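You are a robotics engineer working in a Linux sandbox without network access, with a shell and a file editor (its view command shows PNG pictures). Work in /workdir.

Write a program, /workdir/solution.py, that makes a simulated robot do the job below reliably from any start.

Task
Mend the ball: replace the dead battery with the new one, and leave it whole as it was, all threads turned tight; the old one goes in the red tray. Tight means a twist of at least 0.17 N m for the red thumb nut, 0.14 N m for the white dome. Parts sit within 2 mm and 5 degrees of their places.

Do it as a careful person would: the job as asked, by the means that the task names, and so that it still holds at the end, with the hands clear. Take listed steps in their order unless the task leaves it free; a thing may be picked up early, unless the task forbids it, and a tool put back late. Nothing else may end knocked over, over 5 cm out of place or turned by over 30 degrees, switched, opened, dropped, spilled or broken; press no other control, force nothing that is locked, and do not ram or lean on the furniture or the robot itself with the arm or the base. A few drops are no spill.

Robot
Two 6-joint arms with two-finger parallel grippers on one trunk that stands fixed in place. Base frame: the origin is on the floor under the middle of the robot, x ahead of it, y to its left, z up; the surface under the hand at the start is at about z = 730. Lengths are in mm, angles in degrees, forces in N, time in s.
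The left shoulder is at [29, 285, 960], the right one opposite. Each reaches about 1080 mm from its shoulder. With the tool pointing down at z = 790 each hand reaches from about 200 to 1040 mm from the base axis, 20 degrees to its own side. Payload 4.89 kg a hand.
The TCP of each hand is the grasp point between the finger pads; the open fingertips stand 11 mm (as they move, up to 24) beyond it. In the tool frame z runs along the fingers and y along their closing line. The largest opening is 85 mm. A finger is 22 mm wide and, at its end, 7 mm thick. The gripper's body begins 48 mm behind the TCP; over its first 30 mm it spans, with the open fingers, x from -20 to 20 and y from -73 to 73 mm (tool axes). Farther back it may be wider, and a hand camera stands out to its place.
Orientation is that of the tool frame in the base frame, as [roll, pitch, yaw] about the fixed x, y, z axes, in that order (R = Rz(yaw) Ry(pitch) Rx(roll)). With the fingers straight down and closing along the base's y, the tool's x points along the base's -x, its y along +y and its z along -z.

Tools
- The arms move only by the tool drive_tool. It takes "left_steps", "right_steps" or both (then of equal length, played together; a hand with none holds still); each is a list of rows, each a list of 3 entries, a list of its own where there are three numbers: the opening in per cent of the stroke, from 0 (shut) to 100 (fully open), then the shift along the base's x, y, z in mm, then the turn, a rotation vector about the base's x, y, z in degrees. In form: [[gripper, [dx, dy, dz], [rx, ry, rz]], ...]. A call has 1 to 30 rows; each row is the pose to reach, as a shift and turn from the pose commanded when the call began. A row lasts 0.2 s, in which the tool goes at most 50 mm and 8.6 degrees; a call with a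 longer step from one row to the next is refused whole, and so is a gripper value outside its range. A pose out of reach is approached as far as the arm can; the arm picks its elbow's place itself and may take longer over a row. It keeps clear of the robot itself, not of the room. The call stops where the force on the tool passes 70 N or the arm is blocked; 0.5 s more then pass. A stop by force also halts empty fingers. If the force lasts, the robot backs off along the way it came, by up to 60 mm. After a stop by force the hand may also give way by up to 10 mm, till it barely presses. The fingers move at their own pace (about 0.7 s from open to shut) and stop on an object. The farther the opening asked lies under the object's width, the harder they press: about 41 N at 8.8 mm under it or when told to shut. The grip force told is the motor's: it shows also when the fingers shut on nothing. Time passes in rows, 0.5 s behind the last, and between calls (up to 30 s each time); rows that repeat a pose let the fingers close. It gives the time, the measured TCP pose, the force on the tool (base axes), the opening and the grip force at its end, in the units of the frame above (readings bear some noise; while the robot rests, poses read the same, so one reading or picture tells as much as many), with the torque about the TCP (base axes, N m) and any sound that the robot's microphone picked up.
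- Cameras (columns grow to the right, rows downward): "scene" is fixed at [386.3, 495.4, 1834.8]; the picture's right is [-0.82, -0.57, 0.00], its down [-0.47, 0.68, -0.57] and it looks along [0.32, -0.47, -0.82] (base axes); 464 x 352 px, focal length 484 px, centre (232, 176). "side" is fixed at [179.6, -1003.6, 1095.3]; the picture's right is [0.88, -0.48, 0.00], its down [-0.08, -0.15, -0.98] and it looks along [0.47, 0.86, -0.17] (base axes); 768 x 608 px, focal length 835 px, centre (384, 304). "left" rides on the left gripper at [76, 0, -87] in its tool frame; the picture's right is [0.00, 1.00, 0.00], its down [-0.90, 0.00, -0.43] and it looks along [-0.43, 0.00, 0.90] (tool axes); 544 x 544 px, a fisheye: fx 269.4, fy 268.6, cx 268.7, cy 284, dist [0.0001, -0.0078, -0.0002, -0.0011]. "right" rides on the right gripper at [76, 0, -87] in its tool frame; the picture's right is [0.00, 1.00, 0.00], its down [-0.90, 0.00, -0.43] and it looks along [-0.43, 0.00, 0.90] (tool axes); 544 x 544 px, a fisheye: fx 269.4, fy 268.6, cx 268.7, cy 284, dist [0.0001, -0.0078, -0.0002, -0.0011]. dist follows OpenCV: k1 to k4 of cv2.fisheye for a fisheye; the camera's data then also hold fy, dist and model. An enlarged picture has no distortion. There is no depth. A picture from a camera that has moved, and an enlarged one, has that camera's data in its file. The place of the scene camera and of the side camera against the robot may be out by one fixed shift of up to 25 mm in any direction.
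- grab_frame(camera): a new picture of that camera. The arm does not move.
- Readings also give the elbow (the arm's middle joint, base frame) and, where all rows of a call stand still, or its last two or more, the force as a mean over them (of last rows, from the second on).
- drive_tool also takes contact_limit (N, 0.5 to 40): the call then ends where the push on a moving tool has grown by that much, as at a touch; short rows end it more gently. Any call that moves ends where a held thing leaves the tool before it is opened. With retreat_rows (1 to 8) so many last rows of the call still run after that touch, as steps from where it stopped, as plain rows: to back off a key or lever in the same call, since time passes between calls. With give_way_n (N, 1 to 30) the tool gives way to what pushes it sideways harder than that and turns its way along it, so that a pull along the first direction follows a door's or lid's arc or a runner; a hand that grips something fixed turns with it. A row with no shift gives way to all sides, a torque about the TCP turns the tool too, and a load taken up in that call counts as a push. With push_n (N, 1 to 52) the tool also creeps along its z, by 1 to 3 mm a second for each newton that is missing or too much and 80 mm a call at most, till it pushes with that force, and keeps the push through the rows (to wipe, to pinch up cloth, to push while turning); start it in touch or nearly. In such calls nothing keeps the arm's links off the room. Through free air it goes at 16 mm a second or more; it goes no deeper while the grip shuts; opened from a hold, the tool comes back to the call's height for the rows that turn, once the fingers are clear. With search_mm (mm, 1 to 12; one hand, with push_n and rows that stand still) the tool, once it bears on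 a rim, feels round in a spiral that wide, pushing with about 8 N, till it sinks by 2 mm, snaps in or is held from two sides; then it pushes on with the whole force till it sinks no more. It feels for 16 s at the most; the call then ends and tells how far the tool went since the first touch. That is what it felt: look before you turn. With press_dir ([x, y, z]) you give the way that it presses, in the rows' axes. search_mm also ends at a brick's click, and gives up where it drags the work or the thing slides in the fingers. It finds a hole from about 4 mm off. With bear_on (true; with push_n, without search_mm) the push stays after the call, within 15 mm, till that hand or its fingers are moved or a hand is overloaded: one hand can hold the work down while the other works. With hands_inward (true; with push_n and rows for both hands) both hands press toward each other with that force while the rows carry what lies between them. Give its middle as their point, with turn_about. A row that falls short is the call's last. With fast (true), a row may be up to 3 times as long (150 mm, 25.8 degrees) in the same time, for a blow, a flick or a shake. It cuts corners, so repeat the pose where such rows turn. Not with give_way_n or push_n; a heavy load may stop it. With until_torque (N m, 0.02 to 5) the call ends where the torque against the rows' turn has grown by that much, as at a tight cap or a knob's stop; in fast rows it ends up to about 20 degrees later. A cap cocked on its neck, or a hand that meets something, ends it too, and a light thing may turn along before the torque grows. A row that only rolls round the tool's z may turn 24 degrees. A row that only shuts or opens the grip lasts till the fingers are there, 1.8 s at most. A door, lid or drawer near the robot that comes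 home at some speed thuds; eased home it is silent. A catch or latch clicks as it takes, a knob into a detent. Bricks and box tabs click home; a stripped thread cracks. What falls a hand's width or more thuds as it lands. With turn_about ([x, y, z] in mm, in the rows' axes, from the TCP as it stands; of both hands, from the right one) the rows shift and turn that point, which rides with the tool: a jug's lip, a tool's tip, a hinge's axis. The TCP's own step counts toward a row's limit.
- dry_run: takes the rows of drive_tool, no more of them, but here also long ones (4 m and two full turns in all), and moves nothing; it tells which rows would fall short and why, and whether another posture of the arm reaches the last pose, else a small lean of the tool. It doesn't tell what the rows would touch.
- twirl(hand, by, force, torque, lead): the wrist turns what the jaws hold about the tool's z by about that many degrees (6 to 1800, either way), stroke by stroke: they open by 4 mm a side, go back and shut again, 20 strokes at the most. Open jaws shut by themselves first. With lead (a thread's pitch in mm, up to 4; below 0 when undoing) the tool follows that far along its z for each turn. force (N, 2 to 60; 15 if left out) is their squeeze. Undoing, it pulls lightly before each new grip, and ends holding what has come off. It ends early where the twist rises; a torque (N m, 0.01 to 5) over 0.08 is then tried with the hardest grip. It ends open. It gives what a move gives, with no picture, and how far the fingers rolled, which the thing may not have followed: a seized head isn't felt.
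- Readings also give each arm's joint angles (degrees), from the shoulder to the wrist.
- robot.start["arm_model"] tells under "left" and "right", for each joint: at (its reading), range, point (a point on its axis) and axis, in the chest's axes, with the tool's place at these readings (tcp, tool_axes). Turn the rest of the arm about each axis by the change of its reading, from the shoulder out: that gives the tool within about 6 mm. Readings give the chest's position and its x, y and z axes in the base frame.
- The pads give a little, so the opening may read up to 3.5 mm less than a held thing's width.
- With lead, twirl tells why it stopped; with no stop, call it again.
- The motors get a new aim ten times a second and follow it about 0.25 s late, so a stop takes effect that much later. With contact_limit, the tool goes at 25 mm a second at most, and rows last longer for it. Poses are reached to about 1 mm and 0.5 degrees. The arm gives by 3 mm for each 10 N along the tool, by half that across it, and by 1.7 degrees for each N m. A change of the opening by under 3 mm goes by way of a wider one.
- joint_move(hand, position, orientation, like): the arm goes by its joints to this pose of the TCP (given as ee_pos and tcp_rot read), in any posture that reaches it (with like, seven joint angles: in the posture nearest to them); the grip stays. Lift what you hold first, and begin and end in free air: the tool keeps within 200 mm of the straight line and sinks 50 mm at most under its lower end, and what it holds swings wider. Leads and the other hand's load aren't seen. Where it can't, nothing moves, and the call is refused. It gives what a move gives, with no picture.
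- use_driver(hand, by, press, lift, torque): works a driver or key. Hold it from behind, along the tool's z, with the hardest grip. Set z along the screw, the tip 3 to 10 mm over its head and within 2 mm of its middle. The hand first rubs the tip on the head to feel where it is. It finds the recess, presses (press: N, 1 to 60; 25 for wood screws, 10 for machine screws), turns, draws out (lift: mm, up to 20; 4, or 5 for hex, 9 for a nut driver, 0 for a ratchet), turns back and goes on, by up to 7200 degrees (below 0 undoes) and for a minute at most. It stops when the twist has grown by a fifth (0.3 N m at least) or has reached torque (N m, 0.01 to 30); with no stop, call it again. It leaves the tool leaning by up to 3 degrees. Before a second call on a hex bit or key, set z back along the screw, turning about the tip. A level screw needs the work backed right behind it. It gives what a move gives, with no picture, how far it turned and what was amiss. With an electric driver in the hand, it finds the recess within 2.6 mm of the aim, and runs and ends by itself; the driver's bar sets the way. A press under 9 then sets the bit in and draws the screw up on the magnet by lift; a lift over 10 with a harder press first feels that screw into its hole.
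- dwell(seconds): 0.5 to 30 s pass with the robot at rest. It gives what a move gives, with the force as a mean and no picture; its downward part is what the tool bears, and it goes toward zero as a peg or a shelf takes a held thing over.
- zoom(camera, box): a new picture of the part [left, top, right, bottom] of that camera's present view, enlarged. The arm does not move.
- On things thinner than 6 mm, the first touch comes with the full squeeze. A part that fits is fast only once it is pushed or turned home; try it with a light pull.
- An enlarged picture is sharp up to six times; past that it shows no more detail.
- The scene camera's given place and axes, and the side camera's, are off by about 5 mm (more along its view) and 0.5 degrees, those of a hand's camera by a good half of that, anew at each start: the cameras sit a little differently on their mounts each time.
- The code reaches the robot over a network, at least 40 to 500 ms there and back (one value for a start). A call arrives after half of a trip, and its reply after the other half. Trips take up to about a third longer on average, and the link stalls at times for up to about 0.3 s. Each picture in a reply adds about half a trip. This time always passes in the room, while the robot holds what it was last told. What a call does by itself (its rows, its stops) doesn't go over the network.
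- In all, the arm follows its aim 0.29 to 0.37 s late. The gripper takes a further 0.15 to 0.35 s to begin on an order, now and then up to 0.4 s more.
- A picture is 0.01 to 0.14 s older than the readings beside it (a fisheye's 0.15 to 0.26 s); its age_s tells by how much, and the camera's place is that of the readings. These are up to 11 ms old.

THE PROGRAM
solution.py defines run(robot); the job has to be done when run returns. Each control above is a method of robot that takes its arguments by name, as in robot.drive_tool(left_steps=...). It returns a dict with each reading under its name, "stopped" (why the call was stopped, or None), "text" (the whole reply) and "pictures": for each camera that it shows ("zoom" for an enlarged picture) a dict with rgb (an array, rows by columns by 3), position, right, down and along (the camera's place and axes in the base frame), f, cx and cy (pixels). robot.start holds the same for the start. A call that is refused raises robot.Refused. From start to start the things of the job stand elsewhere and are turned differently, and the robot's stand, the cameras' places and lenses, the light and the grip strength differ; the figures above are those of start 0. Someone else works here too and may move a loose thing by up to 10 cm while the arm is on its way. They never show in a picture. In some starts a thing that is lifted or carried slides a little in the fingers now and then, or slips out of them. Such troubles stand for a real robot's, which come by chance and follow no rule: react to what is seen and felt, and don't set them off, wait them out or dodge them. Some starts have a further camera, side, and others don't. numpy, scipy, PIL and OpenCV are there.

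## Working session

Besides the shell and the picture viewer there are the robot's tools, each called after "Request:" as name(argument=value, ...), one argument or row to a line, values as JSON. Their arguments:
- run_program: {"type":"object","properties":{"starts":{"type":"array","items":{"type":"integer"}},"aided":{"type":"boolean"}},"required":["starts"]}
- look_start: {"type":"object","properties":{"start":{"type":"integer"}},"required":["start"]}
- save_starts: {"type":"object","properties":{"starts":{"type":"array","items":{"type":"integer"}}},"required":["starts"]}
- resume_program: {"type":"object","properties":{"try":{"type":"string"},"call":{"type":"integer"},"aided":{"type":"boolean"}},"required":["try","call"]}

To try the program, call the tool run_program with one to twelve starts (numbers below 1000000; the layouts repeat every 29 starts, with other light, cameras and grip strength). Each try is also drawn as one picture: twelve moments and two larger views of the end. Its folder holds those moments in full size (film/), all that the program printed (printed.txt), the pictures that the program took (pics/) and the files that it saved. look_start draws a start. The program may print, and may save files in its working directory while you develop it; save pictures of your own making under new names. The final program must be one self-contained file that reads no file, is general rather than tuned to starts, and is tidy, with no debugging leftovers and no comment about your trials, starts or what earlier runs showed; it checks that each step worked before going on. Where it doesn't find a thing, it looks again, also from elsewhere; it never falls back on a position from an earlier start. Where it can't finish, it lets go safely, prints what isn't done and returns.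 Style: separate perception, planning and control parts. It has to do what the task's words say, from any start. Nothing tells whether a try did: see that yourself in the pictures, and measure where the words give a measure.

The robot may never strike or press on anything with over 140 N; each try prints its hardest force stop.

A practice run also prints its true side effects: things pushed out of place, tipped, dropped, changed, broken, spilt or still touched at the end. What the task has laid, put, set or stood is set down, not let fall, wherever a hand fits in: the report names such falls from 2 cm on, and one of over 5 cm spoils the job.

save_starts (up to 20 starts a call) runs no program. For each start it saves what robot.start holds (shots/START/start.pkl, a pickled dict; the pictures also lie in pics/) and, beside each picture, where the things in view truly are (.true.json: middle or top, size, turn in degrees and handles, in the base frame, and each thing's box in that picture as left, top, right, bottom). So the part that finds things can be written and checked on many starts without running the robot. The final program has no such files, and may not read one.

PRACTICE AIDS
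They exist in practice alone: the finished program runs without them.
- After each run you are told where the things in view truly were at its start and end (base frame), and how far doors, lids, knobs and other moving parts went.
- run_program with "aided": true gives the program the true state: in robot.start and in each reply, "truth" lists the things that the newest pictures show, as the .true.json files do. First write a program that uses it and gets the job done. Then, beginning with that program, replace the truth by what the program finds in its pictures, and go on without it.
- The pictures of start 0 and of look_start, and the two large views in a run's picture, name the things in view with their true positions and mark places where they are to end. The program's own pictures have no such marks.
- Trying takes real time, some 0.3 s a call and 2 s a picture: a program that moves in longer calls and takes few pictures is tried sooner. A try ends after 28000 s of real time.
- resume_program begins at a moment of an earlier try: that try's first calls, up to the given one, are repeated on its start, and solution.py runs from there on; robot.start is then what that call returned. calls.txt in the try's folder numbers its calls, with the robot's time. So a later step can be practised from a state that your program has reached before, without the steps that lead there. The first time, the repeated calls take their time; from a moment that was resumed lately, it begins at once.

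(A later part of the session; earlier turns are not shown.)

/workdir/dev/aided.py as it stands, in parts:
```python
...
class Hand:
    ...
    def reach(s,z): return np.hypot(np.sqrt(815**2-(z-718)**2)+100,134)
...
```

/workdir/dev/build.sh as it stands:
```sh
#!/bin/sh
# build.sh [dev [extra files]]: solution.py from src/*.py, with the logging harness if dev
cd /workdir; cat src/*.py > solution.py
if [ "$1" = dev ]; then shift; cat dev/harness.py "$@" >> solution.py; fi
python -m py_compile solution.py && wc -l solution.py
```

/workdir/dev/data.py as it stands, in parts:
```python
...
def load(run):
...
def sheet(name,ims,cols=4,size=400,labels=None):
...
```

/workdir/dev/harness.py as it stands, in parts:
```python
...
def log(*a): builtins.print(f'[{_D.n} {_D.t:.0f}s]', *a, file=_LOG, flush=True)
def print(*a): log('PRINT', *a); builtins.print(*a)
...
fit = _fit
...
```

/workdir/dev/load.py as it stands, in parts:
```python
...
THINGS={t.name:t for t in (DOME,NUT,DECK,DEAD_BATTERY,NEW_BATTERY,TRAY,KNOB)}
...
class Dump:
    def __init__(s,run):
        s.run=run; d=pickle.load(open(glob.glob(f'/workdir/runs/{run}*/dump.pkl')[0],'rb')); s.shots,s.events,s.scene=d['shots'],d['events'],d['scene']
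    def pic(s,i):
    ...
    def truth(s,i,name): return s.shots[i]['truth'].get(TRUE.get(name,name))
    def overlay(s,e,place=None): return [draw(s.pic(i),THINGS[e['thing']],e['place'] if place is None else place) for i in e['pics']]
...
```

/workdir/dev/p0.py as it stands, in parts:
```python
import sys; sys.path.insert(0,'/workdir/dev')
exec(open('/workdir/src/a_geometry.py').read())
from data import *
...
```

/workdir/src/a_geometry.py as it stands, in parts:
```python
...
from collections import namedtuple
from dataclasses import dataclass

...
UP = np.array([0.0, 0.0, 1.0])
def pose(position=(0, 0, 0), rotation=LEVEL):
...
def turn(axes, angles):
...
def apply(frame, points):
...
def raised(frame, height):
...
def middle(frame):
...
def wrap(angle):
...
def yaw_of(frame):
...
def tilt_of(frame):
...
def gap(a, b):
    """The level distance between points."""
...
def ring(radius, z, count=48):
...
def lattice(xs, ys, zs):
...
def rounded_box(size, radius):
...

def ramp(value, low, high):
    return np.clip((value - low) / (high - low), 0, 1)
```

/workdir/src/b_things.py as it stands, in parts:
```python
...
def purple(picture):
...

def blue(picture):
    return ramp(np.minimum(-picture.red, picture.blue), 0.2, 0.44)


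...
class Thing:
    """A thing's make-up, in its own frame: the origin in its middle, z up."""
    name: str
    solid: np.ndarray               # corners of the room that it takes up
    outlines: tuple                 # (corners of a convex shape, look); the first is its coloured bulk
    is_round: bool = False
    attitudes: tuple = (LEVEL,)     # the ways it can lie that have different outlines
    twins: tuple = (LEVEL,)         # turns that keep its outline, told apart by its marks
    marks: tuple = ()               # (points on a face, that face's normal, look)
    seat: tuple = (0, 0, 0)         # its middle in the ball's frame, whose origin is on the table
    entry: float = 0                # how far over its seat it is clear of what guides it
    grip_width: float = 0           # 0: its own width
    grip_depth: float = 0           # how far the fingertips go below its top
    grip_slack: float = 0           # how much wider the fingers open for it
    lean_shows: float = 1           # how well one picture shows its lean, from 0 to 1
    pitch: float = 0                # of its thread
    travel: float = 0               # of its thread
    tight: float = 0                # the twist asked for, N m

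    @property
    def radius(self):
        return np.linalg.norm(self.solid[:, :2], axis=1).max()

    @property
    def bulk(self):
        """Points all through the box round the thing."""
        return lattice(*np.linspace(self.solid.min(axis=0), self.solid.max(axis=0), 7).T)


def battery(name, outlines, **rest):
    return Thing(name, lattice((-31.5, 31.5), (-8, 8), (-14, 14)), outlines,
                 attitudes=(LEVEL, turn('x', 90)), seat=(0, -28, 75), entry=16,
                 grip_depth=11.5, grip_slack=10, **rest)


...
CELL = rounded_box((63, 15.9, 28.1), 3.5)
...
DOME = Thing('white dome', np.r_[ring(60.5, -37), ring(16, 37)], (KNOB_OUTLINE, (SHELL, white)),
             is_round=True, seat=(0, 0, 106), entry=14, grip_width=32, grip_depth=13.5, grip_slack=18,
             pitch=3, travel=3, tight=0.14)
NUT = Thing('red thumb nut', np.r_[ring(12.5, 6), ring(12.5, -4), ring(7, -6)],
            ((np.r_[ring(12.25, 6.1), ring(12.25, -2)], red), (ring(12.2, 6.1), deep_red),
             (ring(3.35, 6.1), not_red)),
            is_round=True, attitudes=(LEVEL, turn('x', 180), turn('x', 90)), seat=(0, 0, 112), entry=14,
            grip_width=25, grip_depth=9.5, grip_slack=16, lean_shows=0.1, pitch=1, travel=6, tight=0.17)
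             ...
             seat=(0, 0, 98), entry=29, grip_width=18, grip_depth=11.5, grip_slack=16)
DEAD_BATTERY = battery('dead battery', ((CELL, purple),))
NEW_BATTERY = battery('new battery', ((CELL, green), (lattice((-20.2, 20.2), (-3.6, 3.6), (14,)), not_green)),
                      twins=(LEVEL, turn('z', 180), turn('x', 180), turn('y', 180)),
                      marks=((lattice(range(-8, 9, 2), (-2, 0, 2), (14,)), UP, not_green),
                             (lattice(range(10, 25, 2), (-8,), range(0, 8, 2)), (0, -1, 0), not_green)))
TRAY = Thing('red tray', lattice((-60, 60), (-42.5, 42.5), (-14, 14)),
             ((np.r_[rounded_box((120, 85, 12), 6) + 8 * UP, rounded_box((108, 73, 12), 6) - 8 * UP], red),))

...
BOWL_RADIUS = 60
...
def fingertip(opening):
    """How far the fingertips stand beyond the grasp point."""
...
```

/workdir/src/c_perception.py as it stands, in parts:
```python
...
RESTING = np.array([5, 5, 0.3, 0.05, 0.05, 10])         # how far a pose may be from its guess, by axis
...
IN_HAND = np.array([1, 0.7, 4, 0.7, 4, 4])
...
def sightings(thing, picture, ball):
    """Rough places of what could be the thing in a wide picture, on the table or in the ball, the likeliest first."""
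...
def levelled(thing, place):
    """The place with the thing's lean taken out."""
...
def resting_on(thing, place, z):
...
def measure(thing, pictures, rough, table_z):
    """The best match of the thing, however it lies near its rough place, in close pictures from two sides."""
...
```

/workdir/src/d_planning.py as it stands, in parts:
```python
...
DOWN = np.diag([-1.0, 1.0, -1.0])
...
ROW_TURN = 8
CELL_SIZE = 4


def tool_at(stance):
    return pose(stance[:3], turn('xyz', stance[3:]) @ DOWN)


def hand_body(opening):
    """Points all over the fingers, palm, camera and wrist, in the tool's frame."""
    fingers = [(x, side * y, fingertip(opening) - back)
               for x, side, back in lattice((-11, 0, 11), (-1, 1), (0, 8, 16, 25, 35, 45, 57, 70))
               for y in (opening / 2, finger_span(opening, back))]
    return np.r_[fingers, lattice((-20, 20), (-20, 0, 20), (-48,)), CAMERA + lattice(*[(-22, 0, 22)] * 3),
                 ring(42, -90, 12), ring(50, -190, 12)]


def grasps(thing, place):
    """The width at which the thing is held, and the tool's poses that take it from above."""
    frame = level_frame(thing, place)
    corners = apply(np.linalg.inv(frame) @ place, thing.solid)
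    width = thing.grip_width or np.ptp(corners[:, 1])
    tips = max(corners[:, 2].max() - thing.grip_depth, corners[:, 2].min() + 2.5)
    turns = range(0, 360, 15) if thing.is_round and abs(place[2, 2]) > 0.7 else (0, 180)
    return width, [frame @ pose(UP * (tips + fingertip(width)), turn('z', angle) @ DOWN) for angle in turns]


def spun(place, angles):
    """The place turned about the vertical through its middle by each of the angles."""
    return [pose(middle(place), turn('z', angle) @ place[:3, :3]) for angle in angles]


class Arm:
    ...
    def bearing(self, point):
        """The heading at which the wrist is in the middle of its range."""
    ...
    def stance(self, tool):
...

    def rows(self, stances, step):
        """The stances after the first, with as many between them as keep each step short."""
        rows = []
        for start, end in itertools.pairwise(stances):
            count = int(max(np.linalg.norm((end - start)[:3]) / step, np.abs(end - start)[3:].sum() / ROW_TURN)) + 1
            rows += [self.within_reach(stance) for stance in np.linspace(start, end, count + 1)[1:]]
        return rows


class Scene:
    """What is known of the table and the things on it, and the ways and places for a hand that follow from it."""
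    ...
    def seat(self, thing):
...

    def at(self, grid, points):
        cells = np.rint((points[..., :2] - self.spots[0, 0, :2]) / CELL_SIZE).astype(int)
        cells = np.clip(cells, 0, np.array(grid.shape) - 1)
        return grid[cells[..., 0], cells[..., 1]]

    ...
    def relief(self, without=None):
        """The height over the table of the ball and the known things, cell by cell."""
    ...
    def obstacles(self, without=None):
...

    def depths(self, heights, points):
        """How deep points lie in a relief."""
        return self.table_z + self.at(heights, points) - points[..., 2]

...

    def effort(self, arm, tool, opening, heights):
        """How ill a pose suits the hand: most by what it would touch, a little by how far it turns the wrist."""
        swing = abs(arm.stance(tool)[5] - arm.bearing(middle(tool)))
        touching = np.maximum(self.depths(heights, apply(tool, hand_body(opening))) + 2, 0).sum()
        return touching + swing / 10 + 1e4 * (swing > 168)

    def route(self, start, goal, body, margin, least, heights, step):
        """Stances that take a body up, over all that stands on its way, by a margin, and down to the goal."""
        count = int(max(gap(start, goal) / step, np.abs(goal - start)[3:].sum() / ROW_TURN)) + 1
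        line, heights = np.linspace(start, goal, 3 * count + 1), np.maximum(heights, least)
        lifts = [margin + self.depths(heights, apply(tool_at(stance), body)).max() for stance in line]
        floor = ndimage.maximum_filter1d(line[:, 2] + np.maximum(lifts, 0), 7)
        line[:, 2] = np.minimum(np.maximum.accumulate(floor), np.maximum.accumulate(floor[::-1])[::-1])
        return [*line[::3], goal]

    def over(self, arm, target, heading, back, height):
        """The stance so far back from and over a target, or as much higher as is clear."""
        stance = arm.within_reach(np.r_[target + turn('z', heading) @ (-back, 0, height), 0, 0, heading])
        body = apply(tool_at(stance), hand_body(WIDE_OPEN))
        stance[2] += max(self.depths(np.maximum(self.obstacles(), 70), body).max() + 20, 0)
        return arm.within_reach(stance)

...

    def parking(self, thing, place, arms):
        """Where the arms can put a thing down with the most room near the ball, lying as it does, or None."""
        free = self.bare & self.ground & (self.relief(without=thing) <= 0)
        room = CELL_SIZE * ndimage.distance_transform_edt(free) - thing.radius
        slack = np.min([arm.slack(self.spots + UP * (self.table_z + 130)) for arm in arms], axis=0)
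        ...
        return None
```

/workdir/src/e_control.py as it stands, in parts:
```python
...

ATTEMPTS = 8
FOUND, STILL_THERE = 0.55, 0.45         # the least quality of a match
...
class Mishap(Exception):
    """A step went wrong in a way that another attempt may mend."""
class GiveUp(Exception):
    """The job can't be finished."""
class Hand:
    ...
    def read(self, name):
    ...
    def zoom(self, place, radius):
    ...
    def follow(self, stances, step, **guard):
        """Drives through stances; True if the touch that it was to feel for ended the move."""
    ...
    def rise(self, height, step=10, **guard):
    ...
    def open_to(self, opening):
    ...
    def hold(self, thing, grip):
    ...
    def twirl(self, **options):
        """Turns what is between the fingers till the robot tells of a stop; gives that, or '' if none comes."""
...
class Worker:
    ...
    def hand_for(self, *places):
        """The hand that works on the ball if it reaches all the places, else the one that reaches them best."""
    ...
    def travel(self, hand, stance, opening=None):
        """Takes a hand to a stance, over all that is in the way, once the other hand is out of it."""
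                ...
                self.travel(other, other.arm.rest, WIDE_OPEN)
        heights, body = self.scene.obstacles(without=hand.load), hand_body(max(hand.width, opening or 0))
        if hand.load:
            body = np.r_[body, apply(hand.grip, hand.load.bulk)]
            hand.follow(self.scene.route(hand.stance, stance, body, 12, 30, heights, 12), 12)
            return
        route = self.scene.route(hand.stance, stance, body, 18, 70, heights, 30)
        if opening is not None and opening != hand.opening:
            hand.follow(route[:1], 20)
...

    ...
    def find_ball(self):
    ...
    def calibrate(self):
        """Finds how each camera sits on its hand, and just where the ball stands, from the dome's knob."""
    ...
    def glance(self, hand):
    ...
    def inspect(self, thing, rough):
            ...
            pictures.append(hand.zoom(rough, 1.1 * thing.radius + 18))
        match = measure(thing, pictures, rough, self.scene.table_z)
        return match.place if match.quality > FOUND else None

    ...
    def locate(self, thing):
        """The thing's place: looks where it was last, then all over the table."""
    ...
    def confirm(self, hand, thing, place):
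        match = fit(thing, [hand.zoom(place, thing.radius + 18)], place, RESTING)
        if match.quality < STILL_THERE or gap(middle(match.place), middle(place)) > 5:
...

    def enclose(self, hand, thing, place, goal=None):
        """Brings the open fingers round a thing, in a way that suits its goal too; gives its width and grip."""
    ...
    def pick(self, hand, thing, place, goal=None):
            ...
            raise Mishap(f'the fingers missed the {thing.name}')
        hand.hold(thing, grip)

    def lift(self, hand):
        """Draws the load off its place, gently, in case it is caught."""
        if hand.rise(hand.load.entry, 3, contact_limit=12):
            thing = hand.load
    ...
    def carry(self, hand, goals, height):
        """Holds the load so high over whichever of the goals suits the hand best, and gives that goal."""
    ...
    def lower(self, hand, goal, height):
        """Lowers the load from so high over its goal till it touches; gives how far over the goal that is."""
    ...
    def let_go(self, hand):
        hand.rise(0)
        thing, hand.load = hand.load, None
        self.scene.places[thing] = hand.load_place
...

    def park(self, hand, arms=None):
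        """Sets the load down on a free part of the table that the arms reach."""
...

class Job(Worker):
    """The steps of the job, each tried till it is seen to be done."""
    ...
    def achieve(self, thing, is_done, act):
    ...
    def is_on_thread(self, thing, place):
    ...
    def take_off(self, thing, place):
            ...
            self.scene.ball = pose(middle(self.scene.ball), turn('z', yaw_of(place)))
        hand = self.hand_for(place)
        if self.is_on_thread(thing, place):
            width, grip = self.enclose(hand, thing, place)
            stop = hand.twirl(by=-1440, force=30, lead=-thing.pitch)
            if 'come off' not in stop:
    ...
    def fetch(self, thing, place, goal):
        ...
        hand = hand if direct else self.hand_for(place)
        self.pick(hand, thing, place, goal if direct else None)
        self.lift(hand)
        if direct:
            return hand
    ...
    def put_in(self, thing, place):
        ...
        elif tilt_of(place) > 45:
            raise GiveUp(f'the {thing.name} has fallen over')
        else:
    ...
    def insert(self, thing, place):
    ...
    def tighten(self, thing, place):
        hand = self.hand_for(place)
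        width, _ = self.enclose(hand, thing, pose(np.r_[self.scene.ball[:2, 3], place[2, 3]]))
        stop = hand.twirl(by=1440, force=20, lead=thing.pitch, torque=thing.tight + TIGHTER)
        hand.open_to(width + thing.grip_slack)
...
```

View /tmp/v/a.png

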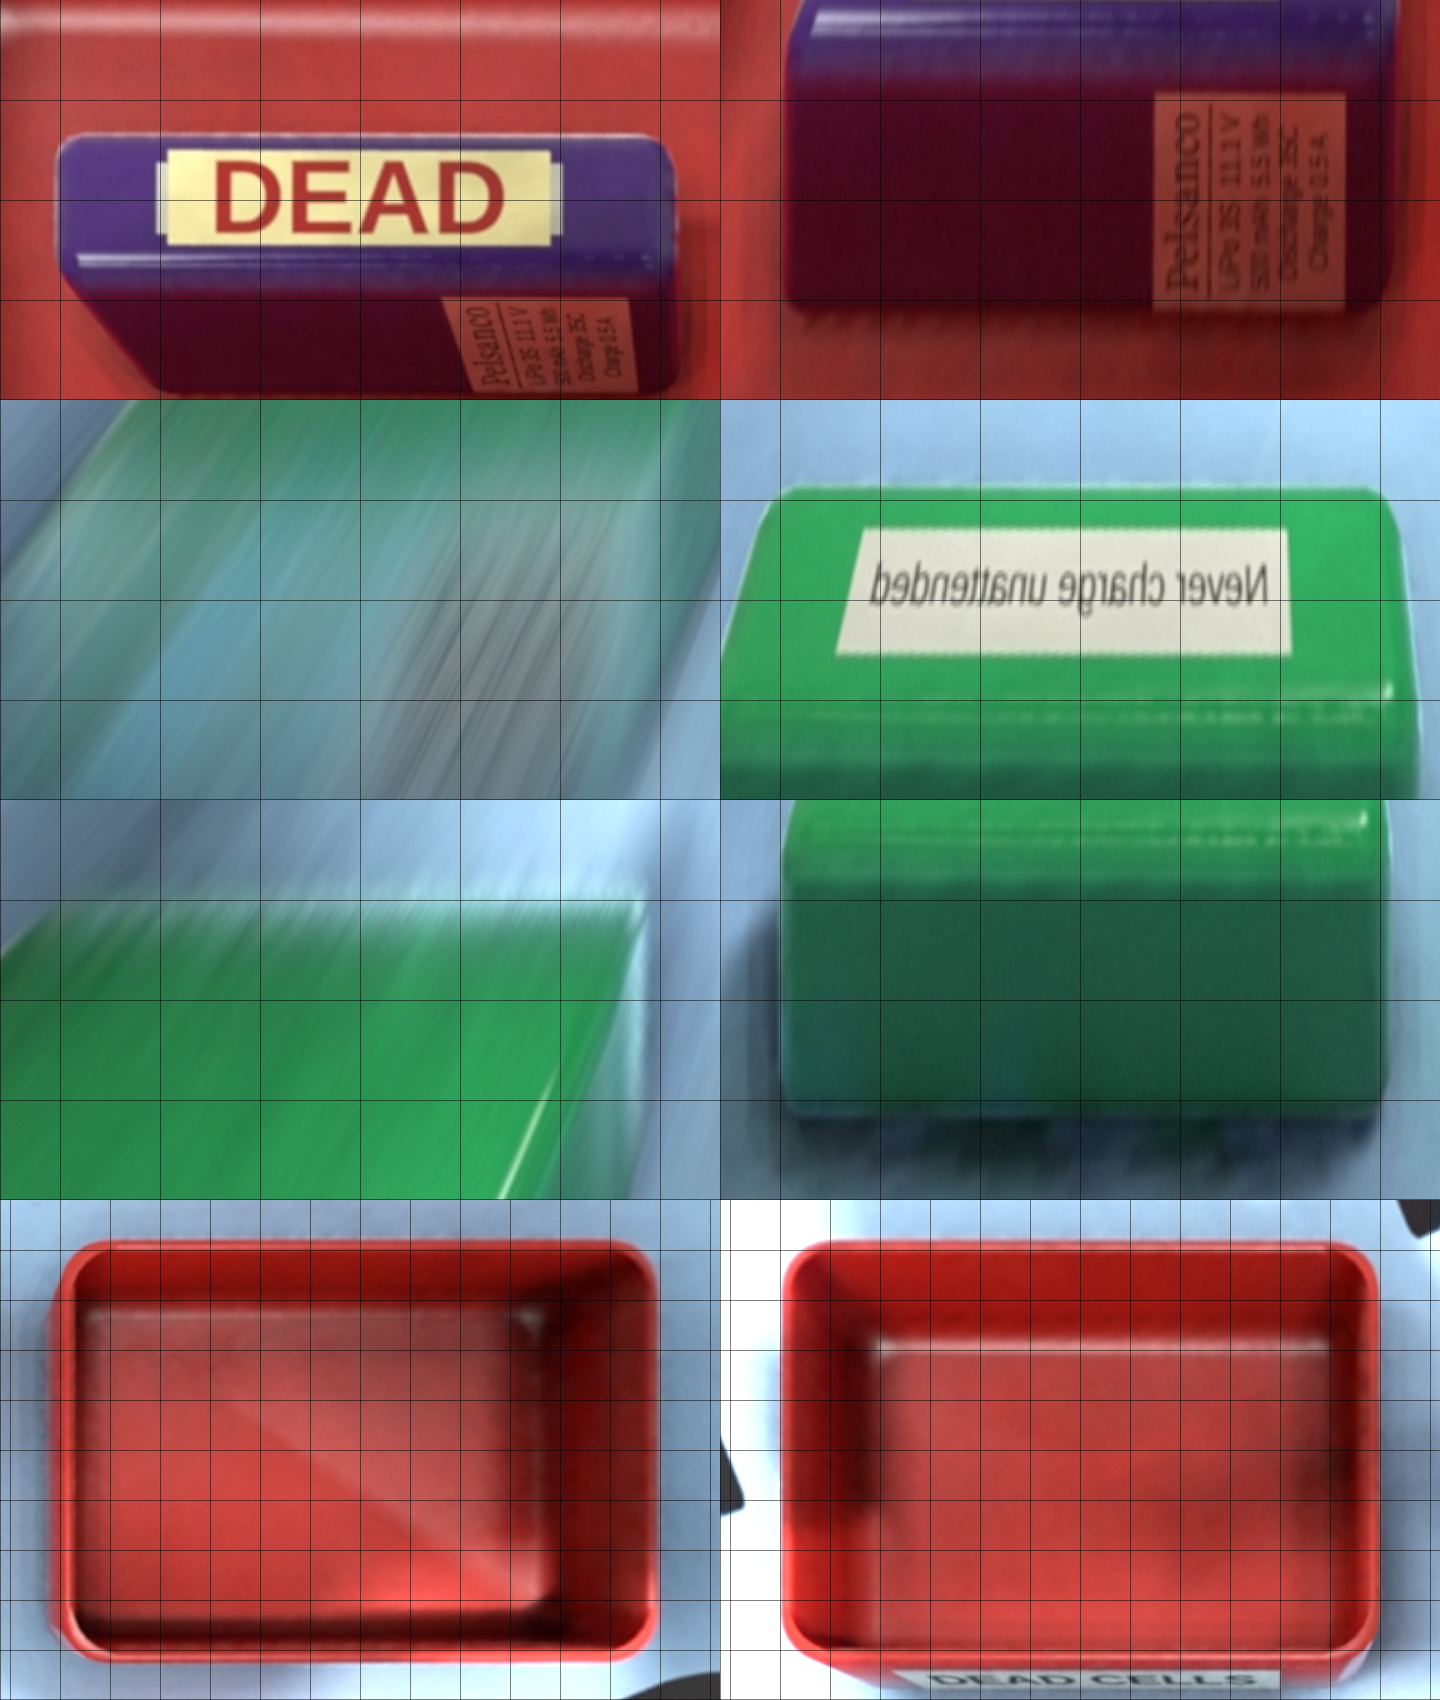

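```bash
cd /workdir; python - <<'E'
p='src/a_geometry.py'; s=open(p).read()
s=s.replace('''def ramp(''','''def rounded_plate(size, radius, z):
    return (lattice((-1, 1), (-1, 1), (0,))[:, None] * np.r_[np.array(size) / 2 - radius, 0]
            + ring(radius, z, 16)).reshape(-1, 3)


def ramp(''')
s=s.replace("from dataclasses import dataclass","from dataclasses import dataclass, replace")
open(p,'w').write(s)
p='src/b_things.py'; s=open(p).read()
s=s.replace('''def blue(picture):''','''def not_purple(picture):
    return 1 - purple(picture)


def blue(picture):''')
s=s.replace("DEAD_BATTERY = battery('dead battery', ((CELL, purple),))","DEAD_BATTERY = battery('dead battery', ((CELL, purple), (lattice((-19.8, 19.8), (-4.8, 4.8), (14,)), not_purple)))")
s=s.replace("lattice(range(10, 25, 2), (-8,), range(0, 8, 2))","lattice(range(10, 25, 2), (-8,), range(-2, 9, 2))")
s=s.replace("np.r_[rounded_box((120, 85, 12), 6) + 8 * UP, rounded_box((108, 73, 12), 6) - 8 * UP]","np.r_[rounded_plate((120, 85), 10, 13.5), rounded_plate((112, 77), 8, -13)]")
s=s.replace("    grip_width: float = 0 ","    sunk: float = 0                 # how much of its height its seat hides\n    grip_width: float = 0 ")
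s=s.replace("entry=16,\n","entry=16, sunk=7.5,\n")
open(p,'w').write(s)
p='src/d_planning.py'; s=open(p).read()
s=s.replace('''    def at(self, grid''','''    def visible(self, thing, place):
        """The thing without the part that its seat hides, if it is in its seat."""
        if not thing.sunk or np.linalg.norm(middle(place) - middle(self.seat(thing))) > 6:
            return thing
        (corners, look), *others = thing.outlines
        return replace(thing, outlines=((np.maximum(corners, corners.min(axis=0) + thing.sunk * UP), look), *others))

    def at(self, grid''')
open(p,'w').write(s)
p='src/e_control.py'; s=open(p).read()
s=s.replace("measure(thing, pictures, rough, self.scene.table_z)","measure(self.scene.visible(thing, rough), pictures, rough, self.scene.table_z)")
s=s.replace("match = fit(thing, [hand.zoom(place, thing.radius + 18)], place, RESTING)","match = fit(self.scene.visible(thing, place), [hand.zoom(place, thing.radius + 18)], place, RESTING)")
s=s.replace("        hand.rise(0)\n        thing, hand.load","        thing, hand.load")
open(p,'w').write(s)
E
cat > dev/replay.py <<'E'
"""replay.py run [name filter]: redo the logged measurements with the present perception code"""
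import sys; sys.path.insert(0,'/workdir/dev')
from load import *
def err(D,e,place):
    t=D.truth(e['pics'][-1],e['thing']); th=THINGS[e['thing']]
    if not t: return f'{middle(place)} yaw {yaw_of(place):.1f} tilt {tilt_of(place):.1f}'
    return f"err {middle(place)-t['centre']} yaw {0 if th.is_round else wrap(yaw_of(place)-t['yaw']):.1f} tilt {tilt_of(place):.1f}/{t['tilt']}"
def redo(D,e):
    h=D.shots[e['pics'][0]]; sc=Scene(h['ball']); th=sc.visible(THINGS[e['thing']],e['guess']); P=[D.pic(i) for i in e['pics']]; k=e['kind'].split()[0]
    if k=='measure': return measure(th,P,e['guess'],sc.table_z)
    if k=='confirm': return fit(th,P,e['guess'],RESTING)
    if k=='gauge': return fit(THINGS[e['thing']],P,e['guess'],IN_HAND*(1,1,1,1,th.lean_shows,1),h['tool'][:3,:3])
if __name__=='__main__':
    for run in sorted(glob.glob('/workdir/runs/'+sys.argv[1]+'*')):
        D=Dump(run.split('/')[-1]+'/../'+run.split('/')[-1][:]) if 0 else Dump(run.split('/')[-1])
        for e in D.events:
            if e['kind']=='knob' or not all(f in e['kind']+' '+e['thing'] for f in sys.argv[2:]): continue
            m=redo(D,e); print(D.run,e['kind'].split()[0],e['thing'],e['pics'],'q %.2f -> %.2f'%(e['q'],m.quality),err(D,e,m.place))
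E
sed -i "s#glob.glob(f'/workdir/runs/{run}\*/dump.pkl')\[0\]#f'/workdir/runs/{run}/dump.pkl'#" dev/load.py
python dev/replay.py 015 battery; python dev/replay.py 015 tray
```

```text
015_start0 measure new battery [20, 21] q 0.90 -> 0.90 err [-0.2  -0.43  0.03] yaw 0.3 tilt 0.0/0
015_start0 measure dead battery [48, 49] q 0.68 -> 0.84 err [0.16 0.01 0.02] yaw 0.2 tilt 0.2/0
015_start0 confirm dead battery [50] q 0.61 -> 0.78 err [ 1.54  0.68 -0.02] yaw 0.2 tilt 7.3/0
015_start0 confirm dead battery [51] q 0.63 -> 0.78 err [1.46 0.85 0.  ] yaw 0.3 tilt 7.3/0
015_start0 gauge dead battery [53] q 0.72 -> 0.74 err [ 1.01 -0.84  0.42] yaw -0.1 tilt 1.2/6
015_start0 measure dead battery [54, 55] q 0.86 -> 0.89 err [0.11 0.13 0.41] yaw 0.4 tilt 0.2/0
015_start0 measure new battery [58, 59] q 0.97 -> 0.97 err [-0.27 -0.09 -0.16] yaw 0.2 tilt 0.0/0
015_start0 confirm new battery [60] q 1.00 -> 1.00 err [-0.38 -0.21 -0.15] yaw 0.4 tilt 0.0/0
015_start0 confirm new battery [61] q 0.98 -> 0.98 err [-0.2  -0.47 -0.04] yaw 0.4 tilt 0.0/0
015_start0 gauge new battery [62] q 1.00 -> 1.00 err [0.39 0.04 0.29] yaw 0.7 tilt 0.7/1
015_start0 measure new battery [63, 64] q 0.82 -> 0.79 err [0.35 0.62 0.31] yaw -0.1 tilt 0.3/0
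015_start0 measure dead battery [107, 108] q 0.86 -> 0.88 err [ 0.05 -0.14  0.06] yaw 0.4 tilt 0.2/0
015_start0 measure red tray [18, 19] q 0.75 -> 0.78 err [ 0.    0.16 -0.36] yaw -179.9 tilt 0.0/0
015_start0 confirm red tray [52] q 0.74 -> 0.60 err [-0.92 -1.27  2.79] yaw 179.8 tilt 0.6/0
015_start0 measure red tray [56, 57] q 0.66 -> 0.74 err [ 0.22  0.05 -0.55] yaw -179.9 tilt 0.0/0
015_start0 measure red tray [109, 110] q 0.70 -> 0.74 err [ 0.03  0.25 -0.71] yaw -179.9 tilt 0.0/0
```

```bash
cd /workdir; python - <<'E'
p='src/d_planning.py'; s=open(p).read()
s=s.replace("ring(42, -90, 12), ring(50, -190, 12)]","ring(42, -90, 12), ring(45, -145, 12), lattice((-50, 50), range(-150, 151, 50), (-200, -290))]")
s=s.replace('''    tips = max(corners[:, 2].max() - thing.grip_depth, corners[:, 2].min() + 2.5)
    turns = range(0, 360, 15) if thing.is_round and abs(place[2, 2]) > 0.7 else (0, 180)
''','''    on_edge = thing.is_round and abs(place[2, 2]) < 0.7
    tips = -5 if on_edge else max(corners[:, 2].max() - thing.grip_depth, corners[:, 2].min() + 2.5)
    turns = ALL_ROUND if thing.is_round and not on_edge else (0, 180)
''')
s=s.replace("CELL_SIZE = 4\n","CELL_SIZE = 4\nALL_ROUND = range(0, 360, 15)\n")
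s=s.replace('''def spun(''','''def quarter_rolls(thing, place):
    """The ways to roll a fallen thing a quarter turn toward upright: the tool's poses before and after, the width.

    The tool leans far over where the thing lies low, and a little the other way where it stands high.
    """
    place = levelled(thing, place)
    corners, (along, _, top) = apply(place, thing.solid), place[:3, :3].T
    floor = corners[:, 2].min()
    turns = ALL_ROUND if thing.is_round else (0, 180)
    for axis in [np.cross(top, UP)] if top[2] > -0.7 else [turn('z', angle) @ along for angle in turns]:
        roll = Rotation.from_rotvec(90 * axis, degrees=True).as_matrix()
        after = resting_on(thing, pose(middle(place), roll @ place[:3, :3]), floor)
        pitches, side = ((60, -30), 90) if after[2, 3] > place[2, 3] else ((-30, 60), -90)
        offsets = 11 * np.abs(np.sin(np.radians(pitches))) + 1.5 + floor - (place[2, 3], after[2, 3])
        tips, width = middle(place) + offsets @ (UP, roll.T @ UP), np.ptp(corners @ axis)
        rotation = turn('yz', (pitches[0], np.degrees(np.arctan2(axis[1], axis[0])) + side)) @ DOWN
        tool = pose(tips - rotation[:, 2] * fingertip(width), rotation)
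        yield Roll(tool, after @ np.linalg.inv(place) @ tool, width)


def spun(''')
s=s.replace('''def tool_at(''','''Roll = namedtuple('Roll', 'before after width')


def tool_at(''').replace("range(0, 360, 15)\n\n\nRoll","range(0, 360, 15)\n\nRoll")
s=s.replace('''    def depths(self''','''    def headroom(self):
        """The heights for an empty hand to pass over: the obstacles, and the dome wherever it might be."""
        in_ball = gap(self.spots, middle(self.ball)) < BOWL_RADIUS
        return np.maximum(self.obstacles(), DOME.solid[:, 2].max() * 2 + in_ball * (DOME.seat[2] - 37))

    def depths(self''')
s=s.replace('''    def effort(self, arm, tool, opening, heights):
        """How ill a pose suits the hand: most by what it would touch, a little by how far it turns the wrist."""
        swing = abs(arm.stance(tool)[5] - arm.bearing(middle(tool)))
        touching = np.maximum(self.depths(heights, apply(tool, hand_body(opening))) + 2, 0).sum()
        return touching + swing / 10 + 1e4 * (swing > 168)

    def route(self, start, goal, body, margin, least, heights, step):''','''    def touching(self, tool, opening, heights):
        return np.maximum(self.depths(heights, apply(tool, hand_body(opening))), 0).sum()

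    def effort(self, arm, tool, opening, heights):
        """How ill a pose suits the hand: most by what it would touch, a little by how far it turns the wrist."""
        swing = abs(arm.swing(tool))
        return self.touching(tool, opening, heights + 2) + swing / 10 + 1e4 * (swing > 168)

    def roll_effort(self, arm, roll, heights):
        """Zero for a roll that touches nothing, lies well within reach and leans across the arm."""
        return (self.touching(roll.before, roll.width + 20, heights) + self.touching(roll.after, roll.width + 20, heights)
                + max(abs(abs(arm.swing(roll.before)) - 90) - 20, 0) + max(90 - arm.slack(middle(roll.before)), 0))

    def route(self, start, goal, body, margin, heights, step):''')
s=s.replace("line, heights = np.linspace(start, goal, 3 * count + 1), np.maximum(heights, least)","line = np.linspace(start, goal, 3 * count + 1)")
s=s.replace("self.depths(np.maximum(self.obstacles(), 70), body).max() + 20","self.depths(self.headroom(), body).max() + 18")
s=s.replace('''    def rows(self''','''    def swing(self, tool):
        return self.stance(tool)[5] - self.bearing(middle(tool))

    def rows(self''')
a=s.index("    def parking(")
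s=s[:a]+'''    def roominess(self, thing, arms):
        """A score for each cell as a place for the thing: free all round, near the ball, far from the table's edge."""
        free = self.bare & self.ground & (self.relief(without=thing) <= 0)
        room = CELL_SIZE * ndimage.distance_transform_edt(free) - thing.radius
        inland = CELL_SIZE * np.cumsum(self.ground, axis=0) - thing.radius
        slack = np.min([arm.slack(self.spots + UP * (self.table_z + 130)) for arm in arms], axis=0)
        score = (np.minimum(room, 35) + 0.2 * np.minimum(inland, 100) - 0.08 * gap(self.spots, middle(self.ball))
                 + np.minimum(slack - 20, 0))
        return np.where((room > 6) & (slack > 0), score, -np.inf)

    def lying_at(self, thing, place, spot):
        return resting_on(thing, pose(spot, levelled(thing, place)[:3, :3]), self.table_z)

    def parking(self, thing, place, arms):
        """The best places, turned every way, where the arms can put a thing down lying as it does; maybe none."""
        scores = self.roominess(thing, arms)
        best = np.unravel_index(np.argmax(scores), scores.shape)
        return spun(self.lying_at(thing, place, self.spots[best]), ALL_ROUND) if np.isfinite(scores[best]) else []

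    def rolling_places(self, thing, place, arm):
        """The places where the arm has the most room to roll the thing, lying as it does; maybe none."""
        scores = self.roominess(thing, [arm])[::4, ::4]
        heights = ndimage.grey_dilation(self.obstacles(without=thing), 5)
        model = self.lying_at(thing, place, middle(place))
        roll, options = next(quarter_rolls(thing, model)), []
        for spot, score in zip(self.spots[::4, ::4][np.isfinite(scores)], scores[np.isfinite(scores)]):
            angles = arm.bearing(spot) + np.array([90, -90]) - arm.stance(roll.before)[5]
            for option in spun(self.lying_at(thing, place, spot), angles):
                move = option @ np.linalg.inv(model)
                effort = self.roll_effort(arm, Roll(move @ roll.before, move @ roll.after, roll.width), heights)
                options.append((effort - 0.1 * score, option))
        return [option for _, option in sorted(options, key=lambda pair: pair[0])[:1]]
'''
open(p,'w').write(s)

p='src/e_control.py'; s=open(p).read()
s=s.replace("ATTEMPTS = 8","ATTEMPTS = 12")
s=s.replace('''        heights, body = self.scene.obstacles(without=hand.load), hand_body(max(hand.width, opening or 0))
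        if hand.load:
            body = np.r_[body, apply(hand.grip, hand.load.bulk)]
            hand.follow(self.scene.route(hand.stance, stance, body, 12, 30, heights, 12), 12)
            return
        route = self.scene.route(hand.stance, stance, body, 18, 70, heights, 30)
''','''        body = hand_body(max(hand.width, opening or 0))
        if hand.load:
            body, heights = np.r_[body, apply(hand.grip, hand.load.bulk)], self.scene.obstacles(without=hand.load)
            hand.follow(self.scene.route(hand.stance, stance, body, 12, np.maximum(heights, 25), 12), 12)
            return
        route = self.scene.route(hand.stance, stance, body, 15, self.scene.headroom(), 30)
''')
a=s.index("    def enclose("); b=s.index("    def lift(")
s=s[:a]+'''    def grasp(self, hand, thing, place, goal=None):
        """The tool's pose for taking a thing, such that it suits the thing's goal too, and the width there."""
        width, tools = grasps(thing, place)
        opening, heights = width + thing.grip_slack, self.scene.obstacles(without=thing)
        moves = [np.eye(4)] if goal is None or thing.is_round else [np.eye(4), goal @ np.linalg.inv(place)]
        tool = min(tools, key=lambda tool: sum(self.scene.effort(hand.arm, move @ tool, opening, heights)
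                                               for move in moves))
        if hand.arm.slack(middle(tool)) < 0:
            raise GiveUp(f'the {thing.name} is out of reach')
        return tool, width

    def enclose(self, hand, thing, place, tool, width):
        """Brings the open fingers round a thing, seeing on the way that it is still there."""
        self.travel(hand, hand.arm.stance(tool @ pose(UP * -(thing.grip_depth + 14))), width + thing.grip_slack)
        self.confirm(hand, thing, place)
        if hand.move(tool, 3, contact_limit=6):
            raise Mishap(f'the fingers met something on their way round the {thing.name}')
        self.confirm(hand, thing, place)

    def pick(self, hand, thing, place, tool, width):
        self.enclose(hand, thing, place, tool, width)
        hand.open_to(0)
        if abs(hand.width - width + 1) > 3.5:
            hand.open_to(width + thing.grip_slack)
            raise Mishap(f'the fingers missed the {thing.name}')
        hand.hold(thing, np.linalg.inv(tool) @ place)
        self.lift(hand)

'''+s[b:]
a=s.index("    def park("); b=s.index("class Job(")
s=s[:a]+'''    def put_down(self, hand, places):
        if not places:
            raise GiveUp(f'there is no room for the {hand.load.name}')
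        self.lower(hand, self.carry(hand, places, 15), 12)
        self.let_go(hand)

    def park(self, hand, arms):
        """Sets the load down on a free part of the table that the arms reach."""
        self.glance(hand)
        self.put_down(hand, self.scene.parking(hand.load, hand.load_place, arms))

    def recover(self):
        """After a mishap: puts down whatever is still held, by feel alone."""
        for hand in self.hands:
            if hand.load:
                try:
                    self.glance(hand)
                    places = self.scene.parking(hand.load, hand.load_place, [hand.arm])
                    if places:
                        self.carry(hand, places, 35)
                    hand.rise(self.scene.table_z + fingertip(0) + 2 - hand.stance[2], 1.5, contact_limit=4)
                    self.let_go(hand)
                except Mishap as mishap:
                    print(f'While putting down: {mishap}.')

    def set_upright(self, thing, place):
        """Rolls a fallen thing a quarter turn toward upright, or first moves it to where there is room for that."""
        hand, heights = max(self.hands, key=lambda hand: hand.arm.slack(middle(place))), self.scene.obstacles(thing)
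        roll = min(quarter_rolls(thing, place), key=lambda roll: self.scene.roll_effort(hand.arm, roll, heights))
        lies_level = np.allclose(place, self.scene.lying_at(thing, place, middle(place)), atol=(0.05, 0.05, 0.05, 1.5))
        if not lies_level or self.scene.roll_effort(hand.arm, roll, heights) > 5:
            self.pick(hand, thing, place, *self.grasp(hand, thing, place))
            self.glance(hand)
            self.put_down(hand, self.scene.rolling_places(thing, hand.load_place, hand.arm))
            return
        self.pick(hand, thing, place, roll.before, roll.width)
        hand.follow([hand.arm.stance(raised(tool, 24)) for tool in (roll.before, roll.after)], 8)
        hand.move(raised(roll.after, 8), 4)
        hand.move(raised(roll.after, -4), 0.8, contact_limit=3)
        self.let_go(hand)


'''+s[b:]
s=s.replace('''            width, grip = self.enclose(hand, thing, place)
            stop = hand.twirl(by=-1440''','''            self.enclose(hand, thing, place, tool, width)
            stop = hand.twirl(by=-1440''')
s=s.replace('''        hand = self.hand_for(place)
        if self.is_on_thread(thing, place):''','''        hand = self.hand_for(place)
        tool, width = self.grasp(hand, thing, place)
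        if self.is_on_thread(thing, place):''')
s=s.replace('''            hand.hold(thing, grip)
        else:
            self.pick(hand, thing, place)
        self.lift(hand)
        self.park(hand)''','''            hand.hold(thing, np.linalg.inv(tool) @ place)
            self.lift(hand)
        else:
            self.pick(hand, thing, place, tool, width)
        self.park(hand, [hand.arm])''')
s=s.replace('''        self.pick(hand, thing, place, goal if direct else None)
        self.lift(hand)
''','''        self.pick(hand, thing, place, *self.grasp(hand, thing, place, goal if direct else None))
''')
s=s.replace("            raise GiveUp(f'the {thing.name} has fallen over')","            self.set_upright(thing, place)")
s=s.replace("range(0, 360, 15) if thing.is_round","ALL_ROUND if thing.is_round")
s=s.replace('''        width, _ = self.enclose(hand, thing, pose(np.r_[self.scene.ball[:2, 3], place[2, 3]]))
''','''        place = pose(np.r_[self.scene.ball[:2, 3], place[2, 3]])
        tool, width = self.grasp(hand, thing, place)
        self.enclose(hand, thing, place, tool, width)
''')
open(p,'w').write(s)
E
cat > dev/x_flip.py <<'E'

# experiment: lay the battery and the nut over, and set them up again
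def _mend(self):
    pictures = self.find_ball()
    for thing, picture in itertools.product((TRAY, NEW_BATTERY), pictures):
        for rough in filter(self.scene.is_near, sightings(thing, picture, self.scene.ball)):
            self.scene.places.setdefault(thing, rough)
    self.calibrate()
    for thing in (NEW_BATTERY, NUT):
        if thing is NUT:
            for k in range(2): self.achieve(*self.to_do[k][1:])
        for flip in (True, False):
            for self.attempt in range(6):
                try:
                    place = self.locate(thing)
                    if flip: place = place @ pose(rotation=turn('x', 180))
                    if tilt_of(place) < 45: break
                    self.set_upright(thing, place)
                except Mishap as m:
                    log('mishap', m); self.recover()
Job.mend = _mend
E
dev/build.sh dev dev/x_flip.py
```

```text
1411 solution.py
```

Request:
run_program(
  starts=[1],
  aided=true,
)

```text
start 1: the program ran to its end; ended at 864 s after 260 calls; force stops 0; side effects: none; picture: runs/016_start1/film.png
truly, at the start (base frame, mm): new battery middle [696.0, 229.0, 744.0], turned 46.0 degrees; white dome middle [771.0, 40.0, 836.0], turned -90.0 degrees; ball scrap top [771.0, -140.0, 734.0], turned -90.0 degrees; yellow plug middle [646.0, 409.0, 736.0], turned 90.0 degrees; grey plug middle [691.0, 424.0, 736.0], turned -90.0 degrees; blue plug middle [601.0, 419.0, 736.0], turned 90.0 degrees; green plug middle [736.0, 413.0, 736.0], turned 90.0 degrees; blue blade fuse middle [560.0, -368.0, 749.0], turned 0.0 degrees; grey terminal plug middle [612.0, -368.0, 748.0], turned -90.0 degrees; plug-in relay middle [668.0, -368.0, 752.0], turned 0.0 degrees; red tray middle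 [771.0, -140.0, 744.0], turned -90.0 degrees; green terminal plug middle [558.0, -422.0, 748.0], turned -90.0 degrees; round buzzer middle [614.0, -422.0, 749.0], turned -90.0 degrees; kitting plate middle [641.0, -395.0, 738.0], turned -90.0 degrees; ball robot middle [771.0, 40.0, 790.0], turned -90.0 degrees; red blade fuse middle [668.0, -422.0, 749.0], turned 0.0 degrees
truly, at the end (base frame, mm): 
Not done: take off the white dome, take off the red thumb nut, take off the deck, put the dead battery in the tray, fit the new battery, fit the deck, fit the red thumb nut, fit the white dome, see that the dead battery lies in the tray.
```

```bash
cd /workdir; grep -v 'confirm.*q 0.[6-9]\|confirm.*q 1' runs/016_start1/log.txt | cut -c1-200; cat > /tmp/v/s2.py <<'E'
import sys; sys.path.insert(0,'/workdir/dev')
from load import *
D=Dump('016_start1')
ims=[];L=[]
for e in D.events:
    if e['thing']=='red thumb nut' and e['pics'][0]>50:
        ims+=D.overlay(e); L+=[f"{i} {e['kind'][:7]} {e['q']:.2f} t{tilt_of(e['place']):.0f}" for i in e['pics']]
sheet('/tmp/v/a.png',ims[:36],6,300,L)
E
python /tmp/v/s2.py
```

```text
[8 14s] ball [766.8  40.4 730. ] left [array([ 7.5, -6.5]), array([ 8., -6.])]
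[20 36s]     knob [4, 6, 7, 8, 9] q 0.94 shift [ 4.2 -0.4  0.6] [771.   40.  836.6] err [0.  0.  0.6] yaw 0.0 tilt 0.0/0 [-1.7 -1.3  0.   0.1 -0.1  0.1]
[23 46s]     knob [4, 6, 7, 8, 9] q 0.94 shift [ 0. -0.  0.] [771.   40.  835.8] err [ 0.   0.  -0.2] yaw 0.0 tilt 0.0/0 [-1.7 -1.6  0.7  0.1 -0.1  0.1]
[37 75s]     knob [11, 13, 14, 15, 16] q 0.96 shift [-0.  0. -0.] [771.   40.  835.8] err [ 0.   0.  -0.2] yaw 0.0 tilt 0.0/0 [ 0.1 -0.2 -2.4  0.1 -0.2  0.1]
[37 75s] ball [771.   40.  729.8]
[42 93s]     measure new battery [18, 19] q 0.99 rough off [ 4.5  2.5 -0.3] [695.7 229.3 744.3] err [-0.3  0.3  0.3] yaw -179.5 tilt 0.0/0
[42 93s] set_upright new battery attempt 0
[49 108s]   picked left 16.0 [695.8 229.5 786.8   0.    0.   46.4]
[52 114s]     gauge new battery [23] q 0.56 shift [ 0.  -0.5 -0.3] [622.4 135.4 758.5] err [ 0.4 -0.6 -0.5] yaw 179.1 tilt 179.4/0 
[54 120s]   lowered 0.6 [622.  135.6 744.4] err [-0.  -0.4 -0.6] yaw 179.6 tilt 179.9/1 F [0.1, -0.5, -0.2] stance [621.6 136.3 771.4   0.5  -0.7 -13.7]
[60 134s]     measure new battery [24, 25] q 0.93 rough off [ 0.4 -0.7 -0.1] [621.6 136.3 744.5] err [-0.4  0.3  0.5] yaw 0.4 tilt 0.0/0
[60 134s] set_upright new battery attempt 1
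[63 142s]     confirm new battery [26] q 0.59 shift [-0.  -0.4 -0.4] [621.6 135.9 744.1] err [-0.4 -0.1  0.1] yaw 0.7 tilt 180.0/0 
[65 146s]     confirm new battery [27] q 0.59 shift [-0.3 -0.5 -0.3] [621.3 135.8 744.2] err [-0.7 -0.2  0.2] yaw 0.9 tilt 180.0/0 
[67 152s]   picked left 62.9 [ 624.2  147.8  769.4    0.   -30.  -103.6]
[76 176s]     measure new battery [28, 29] q 0.74 rough off [-0.6 -1.2 -0.8] [622.3 137.8 738.7] err [ 0.3 -0.2  0.7] yaw -179.8 tilt 90.0/90
[76 176s] set_upright new battery attempt 2
[84 196s]   picked left 62.6 [ 620.3  129.5  767.     0.    60.  -103.7]
[93 218s]     measure new battery [32, 33] q 0.94 rough off [0.6 1.4 0.7] [621.5 137.1 744.1] err [0.5 0.1 0.1] yaw 0.1 tilt 0.0/0
[93 218s] set_upright new battery attempt 3
[96 227s]     confirm new battery [34] q 0.59 shift [-0.4 -0.5 -0.2] [621.  136.6 743.9] err [ 0.  -0.4 -0.1] yaw 0.3 tilt 180.0/0 
[98 231s]     confirm new battery [35] q 0.59 shift [-0.3 -0.8 -0.1] [621.2 136.4 744. ] err [ 0.2 -0.6 -0. ] yaw 0.5 tilt 180.0/0 
[100 237s]   picked left 63.0 [ 624.3  148.4  768.5   -0.   -29.9 -103.8]
[109 261s]     measure new battery [36, 37] q 0.80 rough off [ 0.3  0.3 -1. ] [622.1 137.1 738.4] err [0.1 0.1 0.4] yaw 180.0 tilt 90.0/90
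[109 261s] set_upright new battery attempt 4
[117 280s]   picked left 62.8 [ 620.1  128.9  766.4    0.    60.  -104. ]
[126 302s]     measure new battery [40, 41] q 0.95 rough off [ 0.6 -0.1  3.5] [621.8 137.4 744. ] err [-0.2  0.4 -0. ] yaw -0.0 tilt 0.0/0
[126 302s] set_upright new battery attempt 5
[129 310s]     confirm new battery [42] q 0.59 shift [-0.1 -0.2 -0. ] [621.8 137.3 744. ] err [-0.2  0.3 -0. ] yaw 0.2 tilt 180.0/0 
[131 314s]     confirm new battery [43] q 0.59 shift [-0.4 -0.7  0.2] [621.4 136.7 744.1] err [-0.6 -0.3  0.1] yaw 0.5 tilt 180.0/0 
[133 320s]   picked left 63.0 [ 624.7  149.3  768.6    0.   -29.9 -104.1]
[142 344s]     measure new battery [44, 45] q 0.76 rough off [ 0.2 -0.2  0.4] [621.3 137.5 738.6] err [0.3 0.5 0.6] yaw 179.9 tilt 90.0/90
[142 344s] set_upright new battery attempt 0
[149 362s]   picked left 62.8 [623.4 145.7 766.9  -0.1  60.1  75.8]
[159 389s]     measure new battery [48, 49] q 0.95 rough off [-0.2 -1.3  0.2] [621.8 138.8 744. ] err [-0.2 -0.2  0. ] yaw -0.1 tilt 0.0/180
[163 399s]     measure white dome [50, 51] q 0.74 rough off [-0.1  0.1  0.4] [771.2  39.9 835.4] err [ 0.2 -0.1 -0.6] yaw 0.0 tilt 0.0/0
[163 399s] take_off white dome attempt 0
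[169 457s]   STOP twirl it has come off its thread and is still held
[169 457s]   twirl -511.0
[174 471s]     gauge white dome [55] q 0.92 shift [-0.1  0.  -1.2] [794.1 332.8 780.9] err [ 23.1 292.8 -55.1] yaw 0.0 tilt 0.2/0 
[176 477s]   lowered -0.3 [793.9 331.8 766.5] err [ 22.9 291.8 -69.5] yaw 0.0 tilt 0.2/0 F [0.4, 0.0, -0.3] stance [793.8 331.9 814.3   0.   -0.2   1.4]
[182 490s]     measure white dome [56, 57] q 0.99 rough off [-0.1  0.2 -0.1] [794.  331.7 766.6] err [ 23.  291.7 -69.4] yaw 0.0 tilt 0.0/0
[186 501s]     measure red thumb nut [58, 59] q 0.95 rough off [ 0.1  0.2 -0.2] [770.9  39.8 842. ] yaw 3.8 tilt 0.2
[186 501s] take_off red thumb nut attempt 0
[192 582s]   twirl -860.0
[193 645s]   twirl -720.0
[194 706s]   STOP twirl it has come off its thread and is still held
[194 706s]   twirl -720.0
[198 716s]     gauge red thumb nut [63] q 0.93 shift [ 0.2  0.1 -2.3] [745.3 187.4 749.2] yaw 7.9 tilt 0.2 
[200 722s]   lowered -0.1 [745.9 188.1 735.7] yaw 8.0 tilt 0.2 F [-0.3, 0.5, -0.1] stance [745.7 187.9 758.1   0.1   0.   -7.2]
[206 736s]     measure red thumb nut [64, 65] q 0.95 rough off [ 0.  -0.  -0.5] [745.8 188.1 736.1] yaw 12.9 tilt 0.0
[210 746s]     measure red thumb nut [66, 67] q 0.96 rough off [-0.1  0.1  0.3] [745.9 188.1 735.8] yaw 21.4 tilt 0.0
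[210 746s] set_upright red thumb nut attempt 0
[213 752s]     confirm red thumb nut [68] q 0.32 shift [ 5.8 -0.3  0.1] [751.7 187.8 735.9] yaw 12.2 tilt 180.0 
[213 752s] mishap the red thumb nut isn't where it was
[218 764s]     measure red thumb nut [69, 70] q 0.96 rough off [ 0.2 -0.  -0.1] [745.7 188.1 735.9] yaw 15.1 tilt 0.0
[218 764s] set_upright red thumb nut attempt 1
[221 771s]     confirm red thumb nut [71] q 0.35 shift [ 5.7 -1.4  0.1] [751.5 186.7 736. ] yaw 26.1 tilt 180.0 
[221 771s] mishap the red thumb nut isn't where it was
[226 783s]     measure red thumb nut [72, 73] q 0.96 rough off [-0.1 -0.1  0.2] [745.9 188.2 735.8] yaw 30.8 tilt 0.0
[226 783s] set_upright red thumb nut attempt 2
[229 788s]     confirm red thumb nut [74] q 0.33 shift [ 5.7 -1.4  0.1] [751.6 186.9 735.8] yaw 42.0 tilt 180.0 
[229 788s] mishap the red thumb nut isn't where it was
[234 800s]     measure red thumb nut [75, 76] q 0.95 rough off [0.  0.2 0. ] [745.9 188.  735.8] yaw 31.6 tilt 0.0
[234 800s] set_upright red thumb nut attempt 3
[237 807s]     confirm red thumb nut [77] q 0.35 shift [ 5.4 -0.8  0.1] [751.3 187.3 735.8] yaw 40.3 tilt 180.0 
[237 807s] mishap the red thumb nut isn't where it was
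[242 819s]     measure red thumb nut [78, 79] q 0.95 rough off [-0.  -0.1 -0.1] [745.9 188.2 735.9] yaw 37.4 tilt 0.0
[242 819s] set_upright red thumb nut attempt 4
[245 825s]     confirm red thumb nut [80] q 0.36 shift [ 5.3 -0.6  0.1] [751.2 187.6 735.9] yaw 44.4 tilt 180.0 
[245 825s] mishap the red thumb nut isn't where it was
[250 837s]     measure red thumb nut [81, 82] q 0.96 rough off [ 0.1 -0.   0.1] [745.8 188.2 735.8] yaw 45.0 tilt 0.0
[250 837s] set_upright red thumb nut attempt 5
[253 843s]     confirm red thumb nut [83] q 0.31 shift [ 6.  -1.2  0.1] [751.7 187.  735.9] yaw 53.8 tilt 180.0 
[253 843s] mishap the red thumb nut isn't where it was
[258 855s]     measure red thumb nut [84, 85] q 0.95 rough off [-0.1  0.1  0.1] [745.9 188.1 735.7] yaw 59.0 tilt 0.0
[260 864s] PRINT Not done: take off the white dome, take off the red thumb nut, take off the deck, put the dead battery in the tray, fit the new battery, fit the deck, fit the red thumb nut, fit the w
[260 864s] cpu 21 pictures 86
```

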